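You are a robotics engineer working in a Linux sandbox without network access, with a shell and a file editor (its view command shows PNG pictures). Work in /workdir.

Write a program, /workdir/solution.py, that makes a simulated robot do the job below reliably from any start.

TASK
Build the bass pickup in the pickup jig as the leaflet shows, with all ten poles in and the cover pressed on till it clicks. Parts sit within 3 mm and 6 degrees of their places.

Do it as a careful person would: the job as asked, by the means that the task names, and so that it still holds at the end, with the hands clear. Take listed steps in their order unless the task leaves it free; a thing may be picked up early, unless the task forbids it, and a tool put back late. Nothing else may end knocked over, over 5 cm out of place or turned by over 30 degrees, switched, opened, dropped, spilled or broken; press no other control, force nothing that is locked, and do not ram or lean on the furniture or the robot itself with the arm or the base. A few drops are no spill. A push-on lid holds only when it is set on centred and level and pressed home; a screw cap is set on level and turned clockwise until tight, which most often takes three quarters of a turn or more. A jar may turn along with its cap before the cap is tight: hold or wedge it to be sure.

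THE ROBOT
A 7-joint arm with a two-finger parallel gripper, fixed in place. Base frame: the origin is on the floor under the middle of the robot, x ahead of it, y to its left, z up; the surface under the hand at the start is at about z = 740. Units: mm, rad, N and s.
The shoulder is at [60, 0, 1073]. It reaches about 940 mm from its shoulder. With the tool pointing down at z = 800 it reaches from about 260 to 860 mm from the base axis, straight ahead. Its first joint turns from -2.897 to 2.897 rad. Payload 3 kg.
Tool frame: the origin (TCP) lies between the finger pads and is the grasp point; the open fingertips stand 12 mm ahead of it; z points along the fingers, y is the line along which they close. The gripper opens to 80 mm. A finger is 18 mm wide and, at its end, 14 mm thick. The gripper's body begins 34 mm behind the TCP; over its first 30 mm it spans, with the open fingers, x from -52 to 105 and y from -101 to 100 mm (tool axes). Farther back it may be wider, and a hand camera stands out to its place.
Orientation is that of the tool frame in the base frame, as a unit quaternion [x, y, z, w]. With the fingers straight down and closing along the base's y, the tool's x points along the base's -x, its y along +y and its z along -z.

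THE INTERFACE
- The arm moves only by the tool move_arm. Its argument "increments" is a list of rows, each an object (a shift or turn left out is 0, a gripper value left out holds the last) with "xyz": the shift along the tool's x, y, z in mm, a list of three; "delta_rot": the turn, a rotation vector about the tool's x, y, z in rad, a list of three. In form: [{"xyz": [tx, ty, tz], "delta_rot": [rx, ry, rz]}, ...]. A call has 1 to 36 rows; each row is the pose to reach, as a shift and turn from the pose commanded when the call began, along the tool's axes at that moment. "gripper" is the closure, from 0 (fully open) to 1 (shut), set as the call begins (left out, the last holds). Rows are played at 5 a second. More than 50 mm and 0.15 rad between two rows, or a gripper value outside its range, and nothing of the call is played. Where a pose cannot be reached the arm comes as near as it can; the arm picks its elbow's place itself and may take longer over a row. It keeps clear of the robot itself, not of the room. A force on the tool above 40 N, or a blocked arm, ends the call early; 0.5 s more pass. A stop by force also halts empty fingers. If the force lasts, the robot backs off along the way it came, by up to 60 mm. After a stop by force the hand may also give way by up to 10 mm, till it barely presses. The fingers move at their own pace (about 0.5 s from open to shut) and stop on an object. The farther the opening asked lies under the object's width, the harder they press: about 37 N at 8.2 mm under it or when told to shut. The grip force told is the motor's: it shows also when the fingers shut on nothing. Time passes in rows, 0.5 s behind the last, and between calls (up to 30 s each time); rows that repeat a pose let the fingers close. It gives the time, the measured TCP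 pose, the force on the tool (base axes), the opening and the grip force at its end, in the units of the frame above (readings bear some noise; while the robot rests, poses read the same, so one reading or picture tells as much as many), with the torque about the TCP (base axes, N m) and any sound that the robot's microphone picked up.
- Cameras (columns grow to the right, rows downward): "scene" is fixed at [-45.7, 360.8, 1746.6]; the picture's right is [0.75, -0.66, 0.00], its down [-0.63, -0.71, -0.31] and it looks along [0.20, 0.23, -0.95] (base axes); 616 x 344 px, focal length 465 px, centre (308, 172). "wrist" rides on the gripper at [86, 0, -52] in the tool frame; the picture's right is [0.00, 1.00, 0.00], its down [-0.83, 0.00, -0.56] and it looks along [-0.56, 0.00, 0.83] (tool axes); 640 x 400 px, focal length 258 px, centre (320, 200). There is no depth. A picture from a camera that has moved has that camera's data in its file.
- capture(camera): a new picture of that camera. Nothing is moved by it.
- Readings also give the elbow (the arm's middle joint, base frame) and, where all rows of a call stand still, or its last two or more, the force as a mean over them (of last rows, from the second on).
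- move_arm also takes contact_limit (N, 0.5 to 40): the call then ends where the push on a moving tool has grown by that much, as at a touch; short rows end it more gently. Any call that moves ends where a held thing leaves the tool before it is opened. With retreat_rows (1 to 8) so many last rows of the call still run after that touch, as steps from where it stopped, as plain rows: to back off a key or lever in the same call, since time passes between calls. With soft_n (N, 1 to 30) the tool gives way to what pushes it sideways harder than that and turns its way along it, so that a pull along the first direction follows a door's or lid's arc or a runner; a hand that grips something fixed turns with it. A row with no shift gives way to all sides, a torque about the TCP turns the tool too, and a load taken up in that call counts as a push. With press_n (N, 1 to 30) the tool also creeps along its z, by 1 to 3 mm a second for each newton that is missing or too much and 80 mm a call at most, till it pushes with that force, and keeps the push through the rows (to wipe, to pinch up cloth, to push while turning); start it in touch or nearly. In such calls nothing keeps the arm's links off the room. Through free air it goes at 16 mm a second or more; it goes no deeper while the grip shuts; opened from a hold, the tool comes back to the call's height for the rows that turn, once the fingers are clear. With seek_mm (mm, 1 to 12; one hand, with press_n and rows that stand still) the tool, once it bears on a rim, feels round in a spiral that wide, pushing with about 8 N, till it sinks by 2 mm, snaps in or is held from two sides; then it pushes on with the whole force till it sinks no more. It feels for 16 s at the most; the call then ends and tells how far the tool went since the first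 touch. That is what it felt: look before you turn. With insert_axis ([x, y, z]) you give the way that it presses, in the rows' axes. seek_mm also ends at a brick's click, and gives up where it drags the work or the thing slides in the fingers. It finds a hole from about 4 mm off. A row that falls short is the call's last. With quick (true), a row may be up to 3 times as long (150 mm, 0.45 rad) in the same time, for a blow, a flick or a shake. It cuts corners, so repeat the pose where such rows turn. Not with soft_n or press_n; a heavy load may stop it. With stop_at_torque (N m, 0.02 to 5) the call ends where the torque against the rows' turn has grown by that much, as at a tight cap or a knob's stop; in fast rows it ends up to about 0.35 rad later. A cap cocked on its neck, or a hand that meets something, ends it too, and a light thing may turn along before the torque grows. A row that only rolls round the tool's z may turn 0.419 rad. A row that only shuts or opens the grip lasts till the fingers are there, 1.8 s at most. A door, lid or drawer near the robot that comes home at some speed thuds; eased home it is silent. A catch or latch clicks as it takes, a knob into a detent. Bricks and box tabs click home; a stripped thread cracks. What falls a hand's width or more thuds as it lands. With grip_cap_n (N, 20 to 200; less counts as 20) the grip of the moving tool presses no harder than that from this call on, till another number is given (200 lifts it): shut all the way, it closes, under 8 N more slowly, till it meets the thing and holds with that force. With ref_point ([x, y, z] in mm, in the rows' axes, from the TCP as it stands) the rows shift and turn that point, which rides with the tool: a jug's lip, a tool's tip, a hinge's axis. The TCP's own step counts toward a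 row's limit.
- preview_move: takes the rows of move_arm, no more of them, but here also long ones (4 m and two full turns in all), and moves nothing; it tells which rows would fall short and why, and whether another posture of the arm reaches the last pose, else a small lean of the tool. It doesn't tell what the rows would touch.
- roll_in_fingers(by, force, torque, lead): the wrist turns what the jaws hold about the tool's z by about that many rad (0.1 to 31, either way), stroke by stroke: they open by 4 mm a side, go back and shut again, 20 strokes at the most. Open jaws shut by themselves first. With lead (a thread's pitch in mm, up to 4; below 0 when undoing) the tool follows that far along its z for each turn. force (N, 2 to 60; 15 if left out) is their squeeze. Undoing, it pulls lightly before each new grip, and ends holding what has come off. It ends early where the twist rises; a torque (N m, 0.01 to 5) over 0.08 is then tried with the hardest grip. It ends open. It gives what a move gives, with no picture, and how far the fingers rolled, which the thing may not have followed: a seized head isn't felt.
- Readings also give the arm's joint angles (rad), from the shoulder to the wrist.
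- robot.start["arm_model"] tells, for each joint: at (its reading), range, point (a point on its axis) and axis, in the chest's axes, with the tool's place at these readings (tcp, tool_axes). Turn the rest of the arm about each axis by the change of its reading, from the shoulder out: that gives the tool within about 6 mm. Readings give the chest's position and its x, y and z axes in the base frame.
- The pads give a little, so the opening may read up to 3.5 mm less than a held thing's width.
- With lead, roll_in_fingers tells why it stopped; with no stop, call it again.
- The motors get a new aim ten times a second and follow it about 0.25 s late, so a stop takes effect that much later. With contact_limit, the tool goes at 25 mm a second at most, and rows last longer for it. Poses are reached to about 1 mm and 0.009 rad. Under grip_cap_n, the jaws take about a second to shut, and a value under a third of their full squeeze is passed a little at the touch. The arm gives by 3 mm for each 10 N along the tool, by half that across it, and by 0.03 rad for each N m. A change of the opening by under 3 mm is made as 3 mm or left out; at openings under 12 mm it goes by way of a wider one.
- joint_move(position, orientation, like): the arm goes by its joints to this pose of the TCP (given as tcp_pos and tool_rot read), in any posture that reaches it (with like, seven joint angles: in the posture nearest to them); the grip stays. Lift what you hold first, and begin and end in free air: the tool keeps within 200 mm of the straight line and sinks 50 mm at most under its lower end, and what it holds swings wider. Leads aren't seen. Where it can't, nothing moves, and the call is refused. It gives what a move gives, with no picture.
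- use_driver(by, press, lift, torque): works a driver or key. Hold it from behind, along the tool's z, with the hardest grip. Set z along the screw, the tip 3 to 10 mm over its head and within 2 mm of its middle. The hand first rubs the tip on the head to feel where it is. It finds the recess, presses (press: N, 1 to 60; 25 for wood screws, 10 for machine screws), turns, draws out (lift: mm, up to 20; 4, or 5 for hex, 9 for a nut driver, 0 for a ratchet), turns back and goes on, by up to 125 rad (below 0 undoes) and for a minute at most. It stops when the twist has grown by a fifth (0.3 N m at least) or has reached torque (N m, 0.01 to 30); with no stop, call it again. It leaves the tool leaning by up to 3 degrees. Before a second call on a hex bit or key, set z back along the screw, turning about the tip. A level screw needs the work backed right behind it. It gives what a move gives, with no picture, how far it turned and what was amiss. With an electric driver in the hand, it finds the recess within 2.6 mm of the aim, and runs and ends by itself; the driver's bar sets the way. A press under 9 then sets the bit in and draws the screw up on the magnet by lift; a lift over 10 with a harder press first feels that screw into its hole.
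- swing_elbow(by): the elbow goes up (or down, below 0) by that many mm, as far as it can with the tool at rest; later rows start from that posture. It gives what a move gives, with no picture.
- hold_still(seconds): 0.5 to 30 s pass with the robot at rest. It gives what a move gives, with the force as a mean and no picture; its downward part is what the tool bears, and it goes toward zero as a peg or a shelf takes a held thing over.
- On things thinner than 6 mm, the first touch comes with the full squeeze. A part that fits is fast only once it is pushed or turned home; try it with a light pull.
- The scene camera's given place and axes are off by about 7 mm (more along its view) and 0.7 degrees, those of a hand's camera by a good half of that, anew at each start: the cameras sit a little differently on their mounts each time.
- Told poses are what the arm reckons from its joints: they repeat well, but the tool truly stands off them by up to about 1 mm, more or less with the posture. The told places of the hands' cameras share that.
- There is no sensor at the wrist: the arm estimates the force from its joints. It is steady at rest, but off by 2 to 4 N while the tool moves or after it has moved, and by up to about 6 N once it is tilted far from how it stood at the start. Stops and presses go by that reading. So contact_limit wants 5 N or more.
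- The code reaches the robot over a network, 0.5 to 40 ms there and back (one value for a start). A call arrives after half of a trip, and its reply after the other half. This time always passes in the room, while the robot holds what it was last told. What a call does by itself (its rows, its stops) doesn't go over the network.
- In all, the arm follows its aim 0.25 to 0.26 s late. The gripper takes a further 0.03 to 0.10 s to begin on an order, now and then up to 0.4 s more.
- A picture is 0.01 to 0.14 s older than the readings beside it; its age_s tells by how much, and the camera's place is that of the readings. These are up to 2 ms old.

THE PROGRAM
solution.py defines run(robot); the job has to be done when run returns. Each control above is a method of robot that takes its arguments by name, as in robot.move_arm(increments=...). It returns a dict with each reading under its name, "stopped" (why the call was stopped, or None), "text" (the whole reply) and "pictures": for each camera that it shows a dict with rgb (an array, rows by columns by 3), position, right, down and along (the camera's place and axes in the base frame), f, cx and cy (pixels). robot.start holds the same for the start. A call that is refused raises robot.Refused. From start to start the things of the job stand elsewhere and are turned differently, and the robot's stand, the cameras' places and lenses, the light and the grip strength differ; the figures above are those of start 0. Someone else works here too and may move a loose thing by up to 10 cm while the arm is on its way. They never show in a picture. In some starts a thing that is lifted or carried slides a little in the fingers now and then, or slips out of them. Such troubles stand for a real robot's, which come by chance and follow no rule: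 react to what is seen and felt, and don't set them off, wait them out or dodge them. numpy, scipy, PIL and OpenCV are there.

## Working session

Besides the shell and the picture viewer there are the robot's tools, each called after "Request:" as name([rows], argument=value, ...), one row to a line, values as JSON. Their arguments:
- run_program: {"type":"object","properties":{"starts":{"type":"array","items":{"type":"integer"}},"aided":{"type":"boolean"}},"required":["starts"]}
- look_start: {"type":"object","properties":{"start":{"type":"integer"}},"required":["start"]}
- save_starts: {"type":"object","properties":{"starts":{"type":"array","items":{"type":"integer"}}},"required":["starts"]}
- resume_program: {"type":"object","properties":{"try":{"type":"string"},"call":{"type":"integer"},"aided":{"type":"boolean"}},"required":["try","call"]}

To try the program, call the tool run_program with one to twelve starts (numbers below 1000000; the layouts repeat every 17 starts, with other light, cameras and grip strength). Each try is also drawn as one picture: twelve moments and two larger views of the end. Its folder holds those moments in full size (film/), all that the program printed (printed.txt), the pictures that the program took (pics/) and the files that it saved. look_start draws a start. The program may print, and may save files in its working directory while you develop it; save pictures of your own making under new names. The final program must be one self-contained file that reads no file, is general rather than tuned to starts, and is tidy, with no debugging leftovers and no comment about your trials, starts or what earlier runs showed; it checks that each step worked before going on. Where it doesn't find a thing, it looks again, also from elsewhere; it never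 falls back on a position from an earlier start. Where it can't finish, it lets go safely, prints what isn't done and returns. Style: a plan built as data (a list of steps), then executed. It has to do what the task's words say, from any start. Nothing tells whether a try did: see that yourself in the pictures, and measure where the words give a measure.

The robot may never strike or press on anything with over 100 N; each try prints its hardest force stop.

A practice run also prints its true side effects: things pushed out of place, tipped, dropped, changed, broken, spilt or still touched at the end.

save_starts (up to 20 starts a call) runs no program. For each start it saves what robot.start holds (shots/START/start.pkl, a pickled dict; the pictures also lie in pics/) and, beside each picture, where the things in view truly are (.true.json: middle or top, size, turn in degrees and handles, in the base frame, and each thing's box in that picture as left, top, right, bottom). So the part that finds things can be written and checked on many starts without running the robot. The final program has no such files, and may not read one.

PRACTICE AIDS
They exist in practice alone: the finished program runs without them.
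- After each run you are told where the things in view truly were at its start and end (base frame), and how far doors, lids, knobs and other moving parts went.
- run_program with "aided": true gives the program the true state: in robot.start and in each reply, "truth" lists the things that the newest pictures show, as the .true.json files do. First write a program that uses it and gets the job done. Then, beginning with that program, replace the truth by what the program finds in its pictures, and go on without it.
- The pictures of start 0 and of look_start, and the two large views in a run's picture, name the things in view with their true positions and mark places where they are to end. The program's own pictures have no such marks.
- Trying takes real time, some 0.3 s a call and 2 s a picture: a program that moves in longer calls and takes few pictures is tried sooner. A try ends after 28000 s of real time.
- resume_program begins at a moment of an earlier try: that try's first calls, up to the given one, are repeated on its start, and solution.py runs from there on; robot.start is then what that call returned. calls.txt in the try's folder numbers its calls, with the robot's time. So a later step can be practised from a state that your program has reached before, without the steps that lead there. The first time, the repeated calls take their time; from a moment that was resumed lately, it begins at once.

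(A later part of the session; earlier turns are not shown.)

Request:
run_program(starts=[51,52,53,54,55,56], aided=true)

```text
start 51: the program ran to its end; ended at 1142 s after 676 calls; force stops 0; side effects: none; picture: runs/020_start51/film.png
truly, at the start (base frame, mm): green baseplate middle [43.0, 745.0, 758.0], turned 11.0 degrees; wound bass coil middle [-94.0, 620.0, 747.0], turned -169.0 degrees; wound bass coil middle [44.0, 496.0, 747.0], turned 131.0 degrees; pole piece middle [197.0, 590.0, 750.0], turned -144.0 degrees; pole piece middle [175.0, 777.0, 750.0], turned 4.0 degrees; pole piece middle [204.0, 795.0, 750.0], turned -154.0 degrees; pole piece middle [2.0, 589.0, 750.0], turned -165.0 degrees; pole piece middle [180.0, 542.0, 750.0], turned 141.0 degrees; pole piece middle [370.0, 518.0, 750.0], turned -46.0 degrees; pole piece middle [221.0, 490.0, 750.0], turned -42.0 degrees; pole piece middle [285.0, 531.0, 750.0], turned -153.0 degrees; pole piece middle [228.0, 616.0, 750.0], turned -14.0 degrees; black bass cover middle [361.0, 767.0, 749.0], turned 176.0 degrees; drilled pole block middle [280.0, 630.0, 749.0], turned 0.0 degrees; baseplate rest middle [43.0, 745.0, 747.0], turned 11.0 degrees
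truly, at the end (base frame, mm): green baseplate middle [100.0, 605.0, 760.0], turned 0.0 degrees; wound bass coil middle [99.0, 594.0, 766.0], turned -180.0 degrees; wound bass coil middle [100.0, 617.0, 766.0], turned -180.0 degrees; pole piece middle [157.0, 604.0, 762.0], turned 84.0 degrees; black bass cover middle [361.0, 767.0, 749.0], turned 176.0 degrees; control pot middle [504.0, 692.0, 757.0], turned 60.0 degrees; control pot middle [444.0, 627.0, 757.0], turned -34.0 degrees; control pot middle [507.0, 560.0, 757.0], turned 20.0 degrees; control plate middle [670.0, 720.0, 755.0], turned 0.0 degrees; plate rest middle [670.0, 720.0, 747.0], turned 0.0 degrees; drilled pole block middle [280.0, 630.0, 749.0], turned 0.0 degrees; control plate leaflet middle [670.0, 919.0, 873.0], turned 0.0 degrees; knob board middle [870.0, 630.0, 752.0], turned 0.0 degrees
put in pole 1: the part slipped out of the fingers
put in pole 1: the part slipped out of the fingers
put in pole 5: the part slipped out of the fingers
put in pole 10: the fingers closed to 15.1 mm instead of 20.0
put in pole 10: the fingers closed to 15.1 mm instead of 20.0
put in pole 10: the pole is not where it was
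put in pole 10: the pole is not where it was
put in pole 10: found no way to take the pole
put in pole 10: the pole is not where it was
put in pole 10: no loose pole is to be seen
put in pole 10: found no way to take the pole
Not done: put in pole 10; check the poles; set the cover on; press the cover till it clicks; check the cover and clear the hand

start 52: the program ran to its end; ended at 731 s after 448 calls; force stops 0; side effects: none; picture: runs/020_start52/film.png
truly, at the start (base frame, mm): green baseplate middle [563.0, 538.0, 758.0], turned -55.0 degrees; wound bass coil middle [378.0, 365.0, 747.0], turned 147.0 degrees; wound bass coil middle [387.0, 532.0, 747.0], turned -102.0 degrees; pole piece middle [484.0, 570.0, 750.0], turned 63.0 degrees; pole piece middle [749.0, 255.0, 750.0], turned 126.0 degrees; pole piece middle [477.0, 308.0, 750.0], turned 46.0 degrees; pole piece middle [579.0, 155.0, 750.0], turned 61.0 degrees; pole piece middle [616.0, 190.0, 750.0], turned 148.0 degrees; pole piece middle [563.0, 194.0, 750.0], turned 94.0 degrees; pole piece middle [694.0, 214.0, 750.0], turned 59.0 degrees; pole piece middle [752.0, 410.0, 750.0], turned -162.0 degrees; pole piece middle [713.0, 488.0, 750.0], turned 35.0 degrees; pole piece middle [499.0, 281.0, 750.0], turned -54.0 degrees; black bass cover middle [644.0, 417.0, 749.0], turned -60.0 degrees; drilled pole block middle [679.0, 283.0, 749.0], turned -45.0 degrees; baseplate rest middle [563.0, 538.0, 747.0], turned -55.0 degrees
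truly, at the end (base frame, mm): green baseplate middle [534.0, 393.0, 760.0], turned 135.0 degrees; wound bass coil middle [542.0, 401.0, 766.0], turned 135.0 degrees; wound bass coil middle [526.0, 385.0, 766.0], turned -45.0 degrees; pole piece middle [529.0, 414.0, 769.0], turned 8.0 degrees; pole piece middle [514.0, 397.0, 769.0], turned 151.0 degrees; pole piece middle [517.0, 426.0, 769.0], turned 41.0 degrees; pole piece middle [501.0, 411.0, 769.0], turned 121.0 degrees; pole piece middle [555.0, 388.0, 769.0], turned 48.0 degrees; pole piece middle [542.0, 402.0, 769.0], turned 89.0 degrees; pole piece middle [567.0, 377.0, 769.0], turned 63.0 degrees; pole piece middle [526.0, 386.0, 769.0], turned -97.0 degrees; pole piece middle [538.0, 373.0, 769.0], turned 69.0 degrees; pole piece middle [550.0, 360.0, 769.0], turned -56.0 degrees; black bass cover middle [534.0, 393.0, 768.0], turned -44.0 degrees; baseplate rest middle [563.0, 538.0, 747.0], turned -55.0 degrees; drilled pole block middle [679.0, 283.0, 749.0], turned -45.0 degrees
lay the baseplate in the jig: the part slipped out of the fingers
lay the baseplate in the jig: the part slipped out of the fingers
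put in pole 2: the part slipped out of the fingers
put in pole 4: the part slipped out of the fingers
set the cover on: the part slipped out of the fingers
The pickup is built and its cover has clicked.

start 53: the program ran to its end; ended at 568 s after 342 calls; force stops 0; side effects: none; picture: runs/020_start53/film.png
truly, at the start (base frame, mm): green baseplate middle [591.0, 39.0, 758.0], turned -124.0 degrees; wound bass coil middle [406.0, -220.0, 747.0], turned 155.0 degrees; wound bass coil middle [393.0, -96.0, 747.0], turned 10.0 degrees; pole piece middle [562.0, -270.0, 750.0], turned -105.0 degrees; pole piece middle [499.0, -375.0, 750.0], turned 128.0 degrees; pole piece middle [579.0, -402.0, 750.0], turned 39.0 degrees; pole piece middle [654.0, -384.0, 750.0], turned -21.0 degrees; pole piece middle [612.0, -247.0, 750.0], turned 38.0 degrees; pole piece middle [740.0, -407.0, 750.0], turned -32.0 degrees; pole piece middle [786.0, -305.0, 750.0], turned 63.0 degrees; pole piece middle [587.0, -277.0, 750.0], turned -112.0 degrees; pole piece middle [642.0, -422.0, 750.0], turned -40.0 degrees; pole piece middle [582.0, -41.0, 750.0], turned 46.0 degrees; black bass cover middle [733.0, -105.0, 749.0], turned -80.0 degrees; drilled pole block middle [630.0, -330.0, 749.0], turned -90.0 degrees; control pot middle [560.0, -557.0, 757.0], turned -70.0 degrees
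truly, at the end (base frame, mm): green baseplate middle [605.0, -150.0, 760.0], turned -90.0 degrees; wound bass coil middle [616.0, -149.0, 766.0], turned 90.0 degrees; wound bass coil middle [594.0, -149.0, 766.0], turned 90.0 degrees; pole piece middle [616.0, -149.0, 769.0], turned -125.0 degrees; pole piece middle [617.0, -185.0, 769.0], turned 137.0 degrees; pole piece middle [594.0, -114.0, 769.0], turned 102.0 degrees; pole piece middle [594.0, -167.0, 769.0], turned -60.0 degrees; pole piece middle [616.0, -115.0, 769.0], turned 40.0 degrees; pole piece middle [594.0, -149.0, 769.0], turned -1.0 degrees; pole piece middle [616.0, -167.0, 769.0], turned 123.0 degrees; pole piece middle [594.0, -184.0, 769.0], turned -109.0 degrees; pole piece middle [594.0, -132.0, 769.0], turned -130.0 degrees; pole piece middle [616.0, -132.0, 769.0], turned 46.0 degrees; black bass cover middle [605.0, -150.0, 768.0], turned -90.0 degrees; drilled pole block middle [630.0, -330.0, 749.0], turned -90.0 degrees; baseplate rest middle [591.0, 39.0, 747.0], turned -124.0 degrees
put in pole 10: the part slipped out of the fingers
set the cover on: the part slipped out of the fingers
The pickup is built and its cover has clicked.

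start 54: the program ran to its end; ended at 761 s after 459 calls; force stops 0; side effects: none; picture: runs/020_start54/film.png
truly, at the start (base frame, mm): green baseplate middle [751.0, 71.0, 758.0], turned -84.0 degrees; wound bass coil middle [691.0, 232.0, 747.0], turned 93.0 degrees; wound bass coil middle [494.0, 89.0, 747.0], turned -165.0 degrees; pole piece middle [655.0, -349.0, 750.0], turned -29.0 degrees; pole piece middle [795.0, -247.0, 750.0], turned 40.0 degrees; pole piece middle [724.0, -132.0, 750.0], turned 22.0 degrees; pole piece middle [511.0, -242.0, 750.0], turned 107.0 degrees; pole piece middle [529.0, -310.0, 750.0], turned 91.0 degrees; pole piece middle [474.0, -185.0, 750.0], turned -28.0 degrees; pole piece middle [471.0, -130.0, 750.0], turned -121.0 degrees; pole piece middle [733.0, -234.0, 750.0], turned 97.0 degrees; pole piece middle [483.0, -273.0, 750.0], turned -92.0 degrees; pole piece middle [673.0, 36.0, 750.0], turned 39.0 degrees; black bass cover middle [431.0, -20.0, 749.0], turned 38.0 degrees; baseplate rest middle [751.0, 71.0, 747.0], turned -84.0 degrees
truly, at the end (base frame, mm): green baseplate middle [606.0, -51.0, 760.0], turned -90.0 degrees; wound bass coil middle [594.0, -51.0, 766.0], turned 90.0 degrees; wound bass coil middle [617.0, -50.0, 766.0], turned -90.0 degrees; pole piece middle [594.0, -51.0, 769.0], turned -28.0 degrees; pole piece middle [594.0, -33.0, 769.0], turned 92.0 degrees; pole piece middle [617.0, -33.0, 769.0], turned -65.0 degrees; pole piece middle [617.0, -51.0, 769.0], turned 88.0 degrees; pole piece middle [594.0, -16.0, 769.0], turned 152.0 degrees; pole piece middle [594.0, -86.0, 769.0], turned -44.0 degrees; pole piece middle [594.0, -68.0, 769.0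], turned -114.0 degrees; pole piece middle [617.0, -68.0, 769.0], turned 8.0 degrees; pole piece middle [617.0, -86.0, 769.0], turned -93.0 degrees; pole piece middle [617.0, -16.0, 769.0], turned 41.0 degrees; black bass cover middle [606.0, -51.0, 768.0], turned 90.0 degrees; drilled pole block middle [630.0, -230.0, 749.0], turned -90.0 degrees; baseplate rest middle [751.0, 71.0, 747.0], turned -84.0 degrees
put in pole 3: the part slipped out of the fingers
put in pole 3: the part slipped out of the fingers
set the cover on: the part slipped out of the fingers
set the cover on: the part slipped out of the fingers
set the cover on: the cover is not where it was
The pickup is built and its cover has clicked.

start 55: the program ran to its end; ended at 1101 s after 668 calls; force stops 0; side effects: none; picture: runs/020_start55/film.png
truly, at the start (base frame, mm): green baseplate middle [68.0, 720.0, 758.0], turned 1.0 degrees; wound bass coil middle [6.0, 525.0, 747.0], turned 174.0 degrees; wound bass coil middle [-59.0, 601.0, 747.0], turned 25.0 degrees; pole piece middle [422.0, 705.0, 750.0], turned -150.0 degrees; pole piece middle [163.0, 473.0, 750.0], turned 21.0 degrees; pole piece middle [228.0, 543.0, 750.0], turned 139.0 degrees; pole piece middle [388.0, 627.0, 745.0], turned 108.0 degrees; pole piece middle [210.0, 475.0, 750.0], turned -47.0 degrees; pole piece middle [436.0, 569.0, 750.0], turned -177.0 degrees; pole piece middle [394.0, 541.0, 750.0], turned 56.0 degrees; pole piece middle [109.0, 467.0, 750.0], turned 43.0 degrees; black bass cover middle [201.0, 699.0, 749.0], turned -22.0 degrees
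truly, at the end (base frame, mm): green baseplate middle [150.0, 604.0, 760.0], turned 0.0 degrees; wound bass coil middle [149.0, 615.0, 766.0], turned 180.0 degrees; wound bass coil middle [150.0, 593.0, 766.0], turned 0.0 degrees; pole piece middle [167.0, 615.0, 769.0], turned 62.0 degrees; pole piece middle [185.0, 593.0, 769.0], turned -178.0 degrees; pole piece middle [132.0, 615.0, 769.0], turned -71.0 degrees; pole piece middle [115.0, 615.0, 769.0], turned 137.0 degrees; pole piece middle [167.0, 593.0, 769.0], turned 10.0 degrees; pole piece middle [150.0, 592.0, 769.0], turned -157.0 degrees; pole piece middle [133.0, 593.0, 769.0], turned 133.0 degrees; pole piece middle [115.0, 593.0, 769.0], turned 66.0 degrees; pole piece middle [150.0, 615.0, 769.0], turned 80.0 degrees; pole piece middle [184.0, 615.0, 769.0], turned 30.0 degrees; black bass cover middle [150.0, 604.0, 768.0], turned 0.0 degrees; baseplate rest middle [68.0, 720.0, 747.0], turned 1.0 degrees; drilled pole block middle [321.0, 614.0, 749.0], turned 0.0 degrees
lay the baseplate in the jig: the part slipped out of the fingers
set coil 2 on its pins: the part slipped out of the fingers
put in pole 3: the part slipped out of the fingers
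put in pole 8: the part slipped out of the fingers
put in pole 10: found no way to take the pole
put in pole 10: found no way to take the pole
put in pole 10: found no way to take the pole
put in pole 10: found no way to take the pole
The pickup is built and its cover has clicked.

start 56: the program ran to its end; ended at 895 s after 545 calls; force stops 0; side effects: none; picture: runs/020_start56/film.png
truly, at the start (base frame, mm): green baseplate middle [-20.0, 737.0, 758.0], turned 2.0 degrees; wound bass coil middle [-150.0, 784.0, 747.0], turned 171.0 degrees; wound bass coil middle [-143.0, 660.0, 747.0], turned -95.0 degrees; pole piece middle [10.0, 793.0, 750.0], turned 172.0 degrees; pole piece middle [299.0, 543.0, 750.0], turned -159.0 degrees; pole piece middle [23.0, 514.0, 750.0], turned -49.0 degrees; pole piece middle [71.0, 546.0, 750.0], turned 26.0 degrees; pole piece middle [338.0, 532.0, 750.0], turned 90.0 degrees; pole piece middle [203.0, 787.0, 750.0], turned -170.0 degrees; pole piece middle [-32.0, 525.0, 750.0], turned -106.0 degrees; pole piece middle [151.0, 555.0, 750.0], turned -169.0 degrees; pole piece middle [61.0, 668.0, 750.0], turned 67.0 degrees; black bass cover middle [110.0, 754.0, 749.0], turned -1.0 degrees; baseplate rest middle [-20.0, 737.0, 747.0], turned 2.0 degrees
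truly, at the end (base frame, mm): green baseplate middle [50.0, 605.0, 760.0], turned 0.0 degrees; wound bass coil middle [49.0, 593.0, 766.0], turned 180.0 degrees; wound bass coil middle [50.0, 616.0, 766.0], turned -1.0 degrees; pole piece middle [49.0, 616.0, 769.0], turned 92.0 degrees; pole piece middle [85.0, 616.0, 769.0], turned -159.0 degrees; pole piece middle [67.0, 593.0, 769.0], turned -100.0 degrees; pole piece middle [32.0, 593.0, 769.0], turned 75.0 degrees; pole piece middle [84.0, 593.0, 769.0], turned 168.0 degrees; pole piece middle [14.0, 593.0, 769.0], turned 150.0 degrees; pole piece middle [67.0, 615.0, 769.0], turned 109.0 degrees; pole piece middle [32.0, 617.0, 769.0], turned -175.0 degrees; pole piece middle [49.0, 593.0, 769.0], turned -164.0 degrees; pole piece middle [14.0, 617.0, 769.0], turned 67.0 degrees; black bass cover middle [50.0, 605.0, 768.0], turned 0.0 degrees; baseplate rest middle [-20.0, 737.0, 747.0], turned 2.0 degrees; drilled pole block middle [237.0, 668.0, 749.0], turned -10.0 degrees
set coil 1 on its pins: the part slipped out of the fingers
put in pole 2: the part slipped out of the fingers
put in pole 2: the part slipped out of the fingers
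put in pole 2: the part slipped out of the fingers
put in pole 8: the part slipped out of the fingers
set the cover on: the part slipped out of the fingers
The pickup is built and its cover has clicked.
```

```bash
cd /workdir && ls && wc -l src/*.py && cat build.sh && cat lg.sh
```

```text
ba1.py
ba2.py
ba3.py
ba4.py
build.sh
cam.py
core.py
data.py
dev.py
edit.py
exp_collect.py
faults.py
lg.sh
lib0.py
meas.py
mont.py
montage.py
ov.py
pics
runs
shots
sm.py
solution.py
src
src_016
start0
t2.py
t3.py
t4.py
t5.py
t6.py
t7.py
t8.py
t9.py
t_ag2.py
t_again.py
t_cal.py
t_cal2.py
t_dim.py
t_plan.py
t_scene.py
t_sv.py
tmp
  102 src/1_geometry.py
  115 src/2_shapes.py
  217 src/3_vision.py
  204 src/4_bench.py
  148 src/5_arm.py
   98 src/6_plan.py
  539 src/7_job.py
 1423 total
#!/bin/bash
# build.sh [extra files]: core.py = the program, solution.py = program + extras
cd /workdir; cat src/[0-9]_*.py > core.py; cat core.py "$@" > solution.py
#!/bin/bash
# lg.sh RUN FROM_REGEX NLINES [EXCLUDE]
sed -n "/$2/,\$p" runs/$1/log.txt | grep -v "${4:-zzzz}" | sed 's/miss(tool)//; s/d(tool)//; s/makeshift False swing 0//; s/  */ /g; s/rot \[-\?0\. -\?0\. -\?0\. \?\]//; s/stopped in row [0-9]*: //; s/the force on the tool changed by as much/touch/; s/\[ /[/g; s/strain 0.0//' | cut -c1-${W:-170} | head -$3
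```

```bash
cd /workdir && cat src/1_geometry.py src/2_shapes.py src/3_vision.py
```

```text
"""Builds the bass pickup in its jig: baseplate, two coils, ten poles, cover.

The wrist camera is calibrated on the jig. Parts are found by matching
their colours from above and measured by fitting their outlines to the pictures' edges.
Lengths are in mm, angles in degrees, poses are 4 x 4 matrices in the base frame.
"""
import heapq
from collections import namedtuple
from contextlib import suppress
from dataclasses import dataclass
from functools import cache
from itertools import islice, product, zip_longest

import cv2
import numpy as np
from scipy.spatial.transform import Rotation


class Trouble(Exception):
    """Something did not go as it should; the step is looked at afresh."""


# ---------------------------------------------------------------------------- geometry

inv = np.linalg.inv


def shift(x=0.0, y=0.0, z=0.0):
    pose = np.eye(4)
    pose[:3, 3] = x, y, z
    return pose


def turn(axis, degrees):
    pose = np.eye(4)
    i, j = {"x": (1, 2), "y": (2, 0), "z": (0, 1)}[axis]
    cos, sin = np.cos(np.radians(degrees)), np.sin(np.radians(degrees))
    pose[i, i], pose[i, j], pose[j, i], pose[j, j] = cos, -sin, sin, cos
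    return pose


def nudge(change):
    """The pose of three shifts and a rotation vector in degrees."""
    pose = shift(*change[:3])
    pose[:3, :3] = cv2.Rodrigues(np.radians(np.asarray(change[3:6], float)))[0]
    return pose


def apply(pose, points):
    return np.asarray(points, float) @ pose[:3, :3].T + pose[:3, 3]


def hand_pose(position, yaw, pitch=0.0, roll=0.0):
    """Fingers down, the camera looking towards yaw; a positive pitch lowers the camera."""
    return shift(*position) @ turn("z", yaw) @ turn("y", 180 - pitch) @ turn("x", roll)


def heading(vector):
    return np.degrees(np.arctan2(vector[1], vector[0]))


def wrap(degrees):
    return (degrees + 180) % 360 - 180


def tilt(pose):
    return np.degrees(np.arccos(np.clip(pose[2, 2], -1, 1)))


def levelled(pose):
    return shift(*pose[:3, 3]) @ turn("z", heading(pose[:, 0]))


def raised(pose, by):
    return shift(z=by) @ pose


def gap(a, b):
    """The level distance between two poses."""
    return np.linalg.norm(a[:2, 3] - b[:2, 3])


def circle(x, y, z, radius, corners=16):
    angle = np.arange(corners) * 2 * np.pi / corners
    return np.c_[x + radius * np.cos(angle), y + radius * np.sin(angle), np.full(corners, z)]


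def rectangle(half_x, half_y, z, rounding=0.0):
    angle = np.radians([0, 30, 60, 90] if rounding else [0])
    arc = np.c_[half_x - rounding + rounding * np.cos(angle), half_y - rounding + rounding * np.sin(angle)]
    ring = np.vstack([arc, arc[::-1] * [-1, 1], -arc, arc[::-1] * [1, -1]])
    return np.c_[ring, np.full(len(ring), z)]


def prism(ring, z):
    return np.vstack([ring, np.c_[ring[:, :2], np.full(len(ring), z)]])


def box(xs, ys, zs):
    return np.array(list(product(xs, ys, zs)), float)


# ---------------------------------------------------------------------------- the things

# An outline is a closed line on a thing or, if solid, the silhouette of a convex body. Its
# contrast weighs red, green and blue such that the inside is higher; None takes any edge.
Outline = namedtuple("Outline", "points solid contrast")


@dataclass(eq=False)
class Shape:
    """The origin is the middle of the underside (a pole's: its centre), x runs along the length.

    The paint is what the thing looks like from above: its top first, then what is drawn over or
    around it, in colours relative to the bench.
    """
    name: str
    half: tuple
    height: float
    body: np.ndarray
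    outlines: list
    paint: list


LIGHT, DARK, GREEN, GREY = (0.58, 0.58, 0.58), (-0.58, -0.58, -0.58), (-1.3, 0.9, -0.1), (-1.0, -0.1, 1.35)
POLE_RADIUS, POLE_LENGTH = 4.75, 20.0
HOLES = [17.5 * i for i in range(-2, 3)]
ROW = 11.25
CORNERS = list(product((-1, 1), repeat=2))


def displacement(shape, a, b):
    """How far a shape's points move at the most from one pose to another."""
    return np.linalg.norm(apply(a, shape.body) - apply(b, shape.body), axis=1).max()


def make_jig():
    top = rectangle(85, 50, 16)
    screws = [circle(74 * i, 39 * j, 16.5, 3.7, 12) for i, j in CORNERS]
    stop = np.array([(60.6, 33.6, 21), (29.8, 33.6, 21), (29.8, 27.6, 21), (29.8, 25.6, 19), (52.6, 25.6, 19),
                     (52.6, 7.8, 19), (54.6, 7.8, 21), (60.6, 7.8, 21)])
    stops = [stop * [i, j, 1] for i, j in CORNERS]
    bevel = np.array([0, 0, 0.5])
    outlines = [Outline(top - bevel, False, None)] + [Outline(line - bevel, False, LIGHT) for line in stops]
    paint = [(top, (0.62, 0.5, 0.42))] + [(line, (1, 1.03, 1)) for line in stops]
    paint += [(line, (0.75, 0.85, 1.05)) for line in screws]
    return Shape("jig", (85, 50), 16, prism(top, 0), outlines, paint)


def make_block():
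    top = rectangle(85, 45, 18, 3)
    holes = [circle(32 * i, 24 * j, 18, 5.2) for i in range(-2, 3) for j in (-1, 1)]
    outlines = [Outline(top, False, None)] + [Outline(line, False, DARK) for line in holes]
    paint = [(top, (0.8, 0.65, 0.47))] + [(line, (0.3, 0.22, 0.18)) for line in holes]
    return Shape("pole block", (85, 45), 18, prism(top, 0), outlines, paint)


def make_plate():
    top = rectangle(51.8, 24.8, 3, 3)
    body = prism(top, 0)
    return Shape("baseplate", (52, 25), 3, body, [Outline(body, True, GREEN)], [(top, (0.27, 0.58, 0.46))])


def make_coil():
    top = rectangle(49, 10.85, 15, 8)
    holes = [circle(x, 0, 14.6, 4.9) for x in HOLES] + [circle(x, 0, 14.6, 1.85, 8) for x in (-45, 45)]
    outlines = [Outline(line, False, DARK) for line in holes] + [Outline(prism(top, 14), True, LIGHT)]
    shadow = np.vstack([top, top[:1], rectangle(52, 14, 15, 10), rectangle(52, 14, 15, 10)[:1]])
    paint = [(top, (1.08, 1.16, 1.16)), (shadow, (0.8, 0.68, 0.6))] + [(line, (0.3, 0.2, 0.17)) for line in holes]
    return Shape("coil", (49, 11), 15, prism(top, 0), outlines, paint)


def make_cover():
    top = rectangle(51.8, 24.8, 17, 3)
    body = prism(top, 0)
    return Shape("cover", (52, 25), 17, body, [Outline(body, True, DARK)], [(top, (0.24, 0.27, 0.34))])


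def make_pole():
    end = circle(0, 0, POLE_LENGTH / 2 - 0.6, POLE_RADIUS, 24)
    body = prism(end, 0.3 - POLE_LENGTH / 2)
    outlines = [Outline(end, False, GREY), Outline(body, True, None)]
    return Shape("pole", (POLE_RADIUS, POLE_RADIUS), POLE_LENGTH, body, outlines, [])


def stub(excess):
    """The outlines of what shows of a pole in a coil, if it sticks out by that much too far."""
    top = POLE_LENGTH / 2 + excess
    return [Outline(prism(circle(0, 0, top - 0.5, POLE_RADIUS, 24), 5), True, None),
            Outline(circle(0, 0, top, POLE_RADIUS - 0.35, 24), False, None)]


def make_bar(name, half_x, half_y, height):
    return Shape(name, (half_x, half_y), height, prism(rectangle(half_x, half_y, height), 0), [], [])


JIG, BLOCK, PLATE, COIL, COVER, POLE = make_jig(), make_block(), make_plate(), make_coil(), make_cover(), make_pole()
STOP, RAIL, TIE = make_bar("jig stop", 15.5, 13, 21), make_bar("rest's rail", 5, 34, 14), make_bar("rest's tie", 31, 8, 4)

# The hand in the tool frame: convex pieces that hide the view, and points that must stay clear.
TIP, PAD = 12.3, 8.8
FINGER = [box((-9, 9), (0, 14), (-6, 11.5)),
          np.vstack([box((-9, 9), (6, 14), (-4,)), box((-12, 12), (13, 26), (-22, -40))])]
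FINGER_POINTS = np.vstack([box(np.linspace(-PAD, PAD, 4), (0, 7, 14), (TIP, 4, -4)),
                           box((-10.5, 0, 10.5), (10, 20), (-13,)), box((-12, 0, 12), (13, 26), (-22, -32))])
HAND_POINTS = np.array([(x, y, z) for x, z, half_y in (
    (-35, -34, 101), (-18, -34, 101), (0, -34, 101), (18, -34, 101), (35, -34, 101), (-52, -45, 101), (52, -45, 101),
    (-53, -64, 101), (-55, -82, 101), (-55, -100, 101), (-60, -125, 70), (-60, -160, 70), (-70, -220, 70),
    (70, -48, 55), (88, -53, 55), (105, -57.5, 55), (113, -75, 55), (113, -95, 55), (70, -220, 70))
    for y in np.linspace(-half_y, half_y, 13)])
NOMINAL_EYE = shift(86.4, 0, -52.6) @ turn("y", -34.215) @ turn("z", 90)


def on_both_fingers(points, opening):
    return [(points + [0, opening / 2, 0]) * [1, side, 1] for side in (-1, 1)]


# ---------------------------------------------------------------------------- seeing

def camera_pose(data):
    pose = shift(*data["position"])
    pose[:3, :3] = Rotation.from_matrix(np.array([data["right"], data["down"], data["along"]]).T).as_matrix()
    return pose


def tones(rgb):
    """Lightness, redness and yellowness on a log scale: other light only adds a constant."""
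    mix = np.array([[1 / 3, 3, 0], [1 / 3, -3, 3], [1 / 3, 0, -3]], np.float32)
    return np.log(np.asarray(rgb, np.float32) + 10) @ mix


def disc(radius):
    return cv2.getStructuringElement(cv2.MORPH_ELLIPSE, (2 * round(radius) + 1,) * 2)


class Picture:
    """A picture and where it was taken from; a wrist picture also knows the tool's pose."""

    def __init__(self, data, tcp=None, opening=None, eye=NOMINAL_EYE):
        self.rgb = cv2.GaussianBlur(data["rgb"].astype(np.float32), (0, 0), 0.6)
        self.focal, self.centre = data["f"], np.array([data["cx"], data["cy"]]) - 0.5
        self.tool, self.eye, self.opening, self.fingers = camera_pose(data), np.eye(4), opening, []
        if tcp is not None:
            self.tool, self.eye = self.tool @ inv(NOMINAL_EYE), eye
            self.tool[:3, 3] = tcp
            self.fingers = [apply(self.tool, part) for piece in FINGER for part in on_both_fingers(piece, opening)]

    @property
    def camera(self):
        return self.tool @ self.eye

    def pixels(self, in_camera):
        return in_camera[..., :2] / np.maximum(in_camera[..., 2:], 1) * self.focal + self.centre

    def project(self, points):
        return self.pixels(apply(inv(self.camera), points))

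    def open_view(self, bodies=()):
        """A mask of the pixels that are neither at the border nor hidden by fingers or these bodies."""
        mask = np.zeros(self.rgb.shape[:2], np.uint8)
        mask[1:-1, 1:-1] = 1
        for body in bodies:
            corners = np.clip(self.project(body), -4000, 4000).round().astype(np.int32)
            cv2.fillConvexPoly(mask, cv2.convexHull(corners), 0)
        return cv2.erode(mask, np.ones((5, 5), np.uint8))

    def sample(self, image, pixels):
        pixels = np.clip(pixels, -9, 9000).astype(np.float32)
        return cv2.remap(image, pixels[..., 0], pixels[..., 1], cv2.INTER_LINEAR)

    def detail(self, points, bodies=()):
        """Pixels per square mm of a level surface at these points; 0 where they don't show."""
        shown = self.sample(self.open_view(self.fingers + list(bodies)), self.project(points))
        ray = self.camera[:3, 3] - points
        return (shown * ray[..., 2] * self.focal ** 2 / np.linalg.norm(ray, axis=2) ** 3).astype(np.float32)


class Grid:
    """A level rectangle of cells about a pose, on which pictures are laid out as seen from above."""

    def __init__(self, pose, half_x, half_y, cell):
        self.pose, self.cell = pose, cell
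        self.xs, self.ys = np.arange(-half_x, half_x + 0.1, cell), np.arange(-half_y, half_y + 0.1, cell)

    def points(self, z):
        x, y = np.meshgrid(self.xs, self.ys)
        return apply(self.pose, np.dstack([x, y, np.full(x.shape, z)]))

    def at(self, column, row):
        return self.pose @ shift(self.xs[0] + column * self.cell, self.ys[0] + row * self.cell)

    def lay(self, picture, z, bodies=()):
        """The picture's tones at height z over the grid, and how well it shows each cell."""
        points = self.points(z)
        return tones(picture.sample(picture.rgb, picture.project(points))), picture.detail(points, bodies)

    def cells(self, points):
        return (apply(inv(self.pose), points)[..., :2] - [self.xs[0], self.ys[0]]) / self.cell

    def footprint(self, bodies, margin):
        mask = np.zeros((len(self.ys), len(self.xs)), np.uint8)
        for body in bodies:
            cv2.fillConvexPoly(mask, cv2.convexHull(self.cells(body).round().astype(np.int32)), 1)
        return cv2.dilate(mask, disc(margin / self.cell))

    def mosaic(self, pictures, z, bodies=()):
        layers = [self.lay(picture, z, bodies) for picture in pictures]
        total = sum(weight ** 2 for _, weight in layers)
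        image = sum(layer * weight[..., None] ** 2 for layer, weight in layers) / (total[..., None] + 1e-12)
        if (total > 0).any():
            image[total == 0] = np.median(image[total > 0], axis=0)
        return image


def match(shape, pictures, grid, count=1, z=0.0):
    """The likeliest places on the grid for a shape lying at height z, as (score, pose)."""
    image = grid.mosaic(pictures, z + shape.height)
    half = np.ceil((np.array(shape.half) + 8) / grid.cell).astype(int)
    fine = np.ones((*(8 * half[::-1] + 4), 3), np.float32)
    for line, colour in shape.paint:
        cv2.fillPoly(fine, [((line[:, :2] / grid.cell + half + 0.5) * 4 - 0.5).round().astype(np.int32)], colour)
    template = cv2.resize(tones(fine * 170), tuple(2 * half + 1), interpolation=cv2.INTER_AREA)
    rows, columns = image.shape[:2]
    side = int(np.hypot(rows, columns))
    best, best_yaw = np.full((rows, columns), -1, np.float32), np.zeros((rows, columns))
    grain = np.random.default_rng(0).normal(0, 0.08, (side, side, 3)).astype(np.float32)
    for yaw in range(0, 180, 4):
        warp = cv2.getRotationMatrix2D((columns / 2, rows / 2), yaw, 1)
        warp[:, 2] += (side - columns) / 2, (side - rows) / 2
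        turned = cv2.warpAffine(image, warp, (side, side), borderMode=cv2.BORDER_REPLICATE) + grain
        score = cv2.matchTemplate(turned, template, cv2.TM_CCOEFF_NORMED)
        warp[:, 2] -= half
        score = cv2.warpAffine(score, warp, (columns, rows), flags=cv2.INTER_LINEAR | cv2.WARP_INVERSE_MAP)
        best_yaw[score > best] = yaw
        best = np.maximum(best, score)
    found = []
    for _ in range(count):
        row, column = np.unravel_index(best.argmax(), best.shape)
        found.append((float(best[row, column]), grid.at(column, row) @ shift(z=z) @ turn("z", best_yaw[row, column])))
        cv2.circle(best, (int(column), int(row)), int(1.8 * shape.half[1] / grid.cell), -1, -1)
    return found


Edges = namedtuple("Edges", "points pixels normals found shown")


def trace(picture, outlines, to_camera, view, radius):
    """Looks across each outline, up to radius pixels to both sides, for the edge that it makes."""
    points, normals, contrasts = [], [], []
    for outline in outlines:
        line = outline.points
        pixels = picture.pixels(apply(to_camera, line))
        if outline.solid:
            hull = cv2.convexHull(pixels.astype(np.float32), returnPoints=False)[:, 0]
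            line, pixels = line[hull], pixels[hull]
        step = np.roll(pixels, -1, axis=0) - pixels
        length = np.linalg.norm(step, axis=1) + 1e-9
        ends = np.cumsum(length)
        count = int(np.clip(ends[-1] / 2.5, 8, 200))
        along = (np.arange(count) + 0.5) * ends[-1] / count
        side = np.searchsorted(ends, along)
        rest = ((ends[side] - along) / length[side])[:, None]
        outward = np.sign(cv2.contourArea(pixels.astype(np.float32), True)) * np.array([1, -1])
        points.append(rest * line[side] + (1 - rest) * line[(side + 1) % len(line)])
        normals.append((step / length[:, None])[side, ::-1] * outward)
        contrasts.append(np.tile(outline.contrast or (0, 0, 0), (count, 1)))
    points, normals, contrasts = np.vstack(points), np.vstack(normals), np.vstack(contrasts)
    pixels = picture.pixels(apply(to_camera, points))
    offsets = np.arange(-radius - 1.5, radius + 1.51, 0.5)
    across = pixels[:, None] + offsets[:, None] * normals[:, None]
    tangents = (normals[:, ::-1] * [1, -1])[:, None]
    colours = sum(picture.sample(picture.rgb, across + k * tangents) for k in (-1, 0, 1)) / 3
    steps, offsets = colours[:, :-4] - colours[:, 4:], offsets[2:-2]
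    any_edge = np.linalg.norm(steps + 2 * (steps - steps.mean(axis=2, keepdims=True)), axis=2)
    strength = np.where(contrasts.any(axis=1)[:, None], np.einsum("nkc,nc->nk", steps, contrasts), any_edge)
    before, here, after = strength[:, :-2], strength[:, 1:-1], strength[:, 2:]
    peaks = np.where((here >= before) & (here > after), here, 0) * np.exp(-0.7 * (offsets[1:-1] / radius) ** 2)
    pick = np.arange(len(points)), peaks.argmax(axis=1)
    before, here, after = before[pick], here[pick], after[pick]
    offset = offsets[pick[1] + 1] + 0.25 * (before - after) / np.minimum(before - 2 * here + after, -1e-6)
    shown = picture.sample(view, pixels[None])[0] > 0
    found = shown & (peaks[pick] > 0) & (here > 5 + 0.05 * colours.mean(axis=(1, 2)))
    return Edges(points, pixels + np.where(found, offset, 0)[:, None] * normals, normals, found, shown)


def fit(sights, spread, radii):
    """Finds the changes, each within about its spread, that lay outlines on the pictures' edges.

    A sight is (picture, outlines, view mask, function from the changes to the outlines' pose in the
    camera). Gives the changes and, for each sight, the share and count of shown points that fit.
    """
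    spread = np.array(spread, float)
    free = np.flatnonzero(spread)
    change = np.zeros(len(spread))

    def misses(x):
        return [((picture.pixels(apply(place(x), e.points)) - e.pixels) * e.normals).sum(axis=1)[e.found]
                for (picture, _, _, place), e in zip(sights, edges)]

    for radius in radii:
        edges = [trace(picture, outlines, place(change), view, radius) for picture, outlines, view, place in sights]
        miss = np.concatenate(misses(change))
        slope = np.array([np.concatenate(misses(change + 1e-3 * np.eye(len(spread))[i])) - miss for i in free]).T * 1e3
        step = np.zeros(len(free))
        for scale in (radius, radius / 2, radius / 3, radius / 4, radius / 4):
            weight = 1 / (1 + ((miss + slope @ step) / scale) ** 2) ** 2 / (radius / 2) ** 2
            normal = slope.T @ (slope * weight[:, None]) + np.diag(spread[free] ** -2)
            step = -np.linalg.solve(normal, slope.T @ (weight * miss) + change[free] / spread[free] ** 2)
        change[free] += step
    counts = [(np.sum(np.abs(miss) < 0.6 * radii[-1]), e.shown.sum()) for miss, e in zip(misses(change), edges)]
    return change, [(good / max(shown, 1), shown) for good, shown in counts]


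def by_share(measured):
    return measured[1]


def measure(outlines, guess, pictures, spread, hidden=(), radii=(8, 5, 3, 2, 2)):
    """A thing's pose near a guess, and the share of its shown outline that bears it out.

    Of several pictures the three with the best view count, and each may be a little out of place.
    """
    def sight(index, picture):
        start = inv(picture.camera) @ guess
        view = picture.open_view(picture.fingers + list(hidden))
        return picture, outlines, view, lambda x: start @ shift(*x[6 + 3 * index:9 + 3 * index]) @ nudge(x)

    pictures = sorted(pictures, key=lambda picture: -picture.detail(apply(guess, outlines[-1].points)[None]).sum())[:3]
    slack = [0.7 * (len(pictures) > 1)] * 3 * len(pictures)
    change, quality = fit([sight(*item) for item in enumerate(pictures)], [*spread, *slack], radii)
    shown = sum(count for _, count in quality)
    return guess @ nudge(change), sum(share * count for share, count in quality) / max(shown, 16)
```

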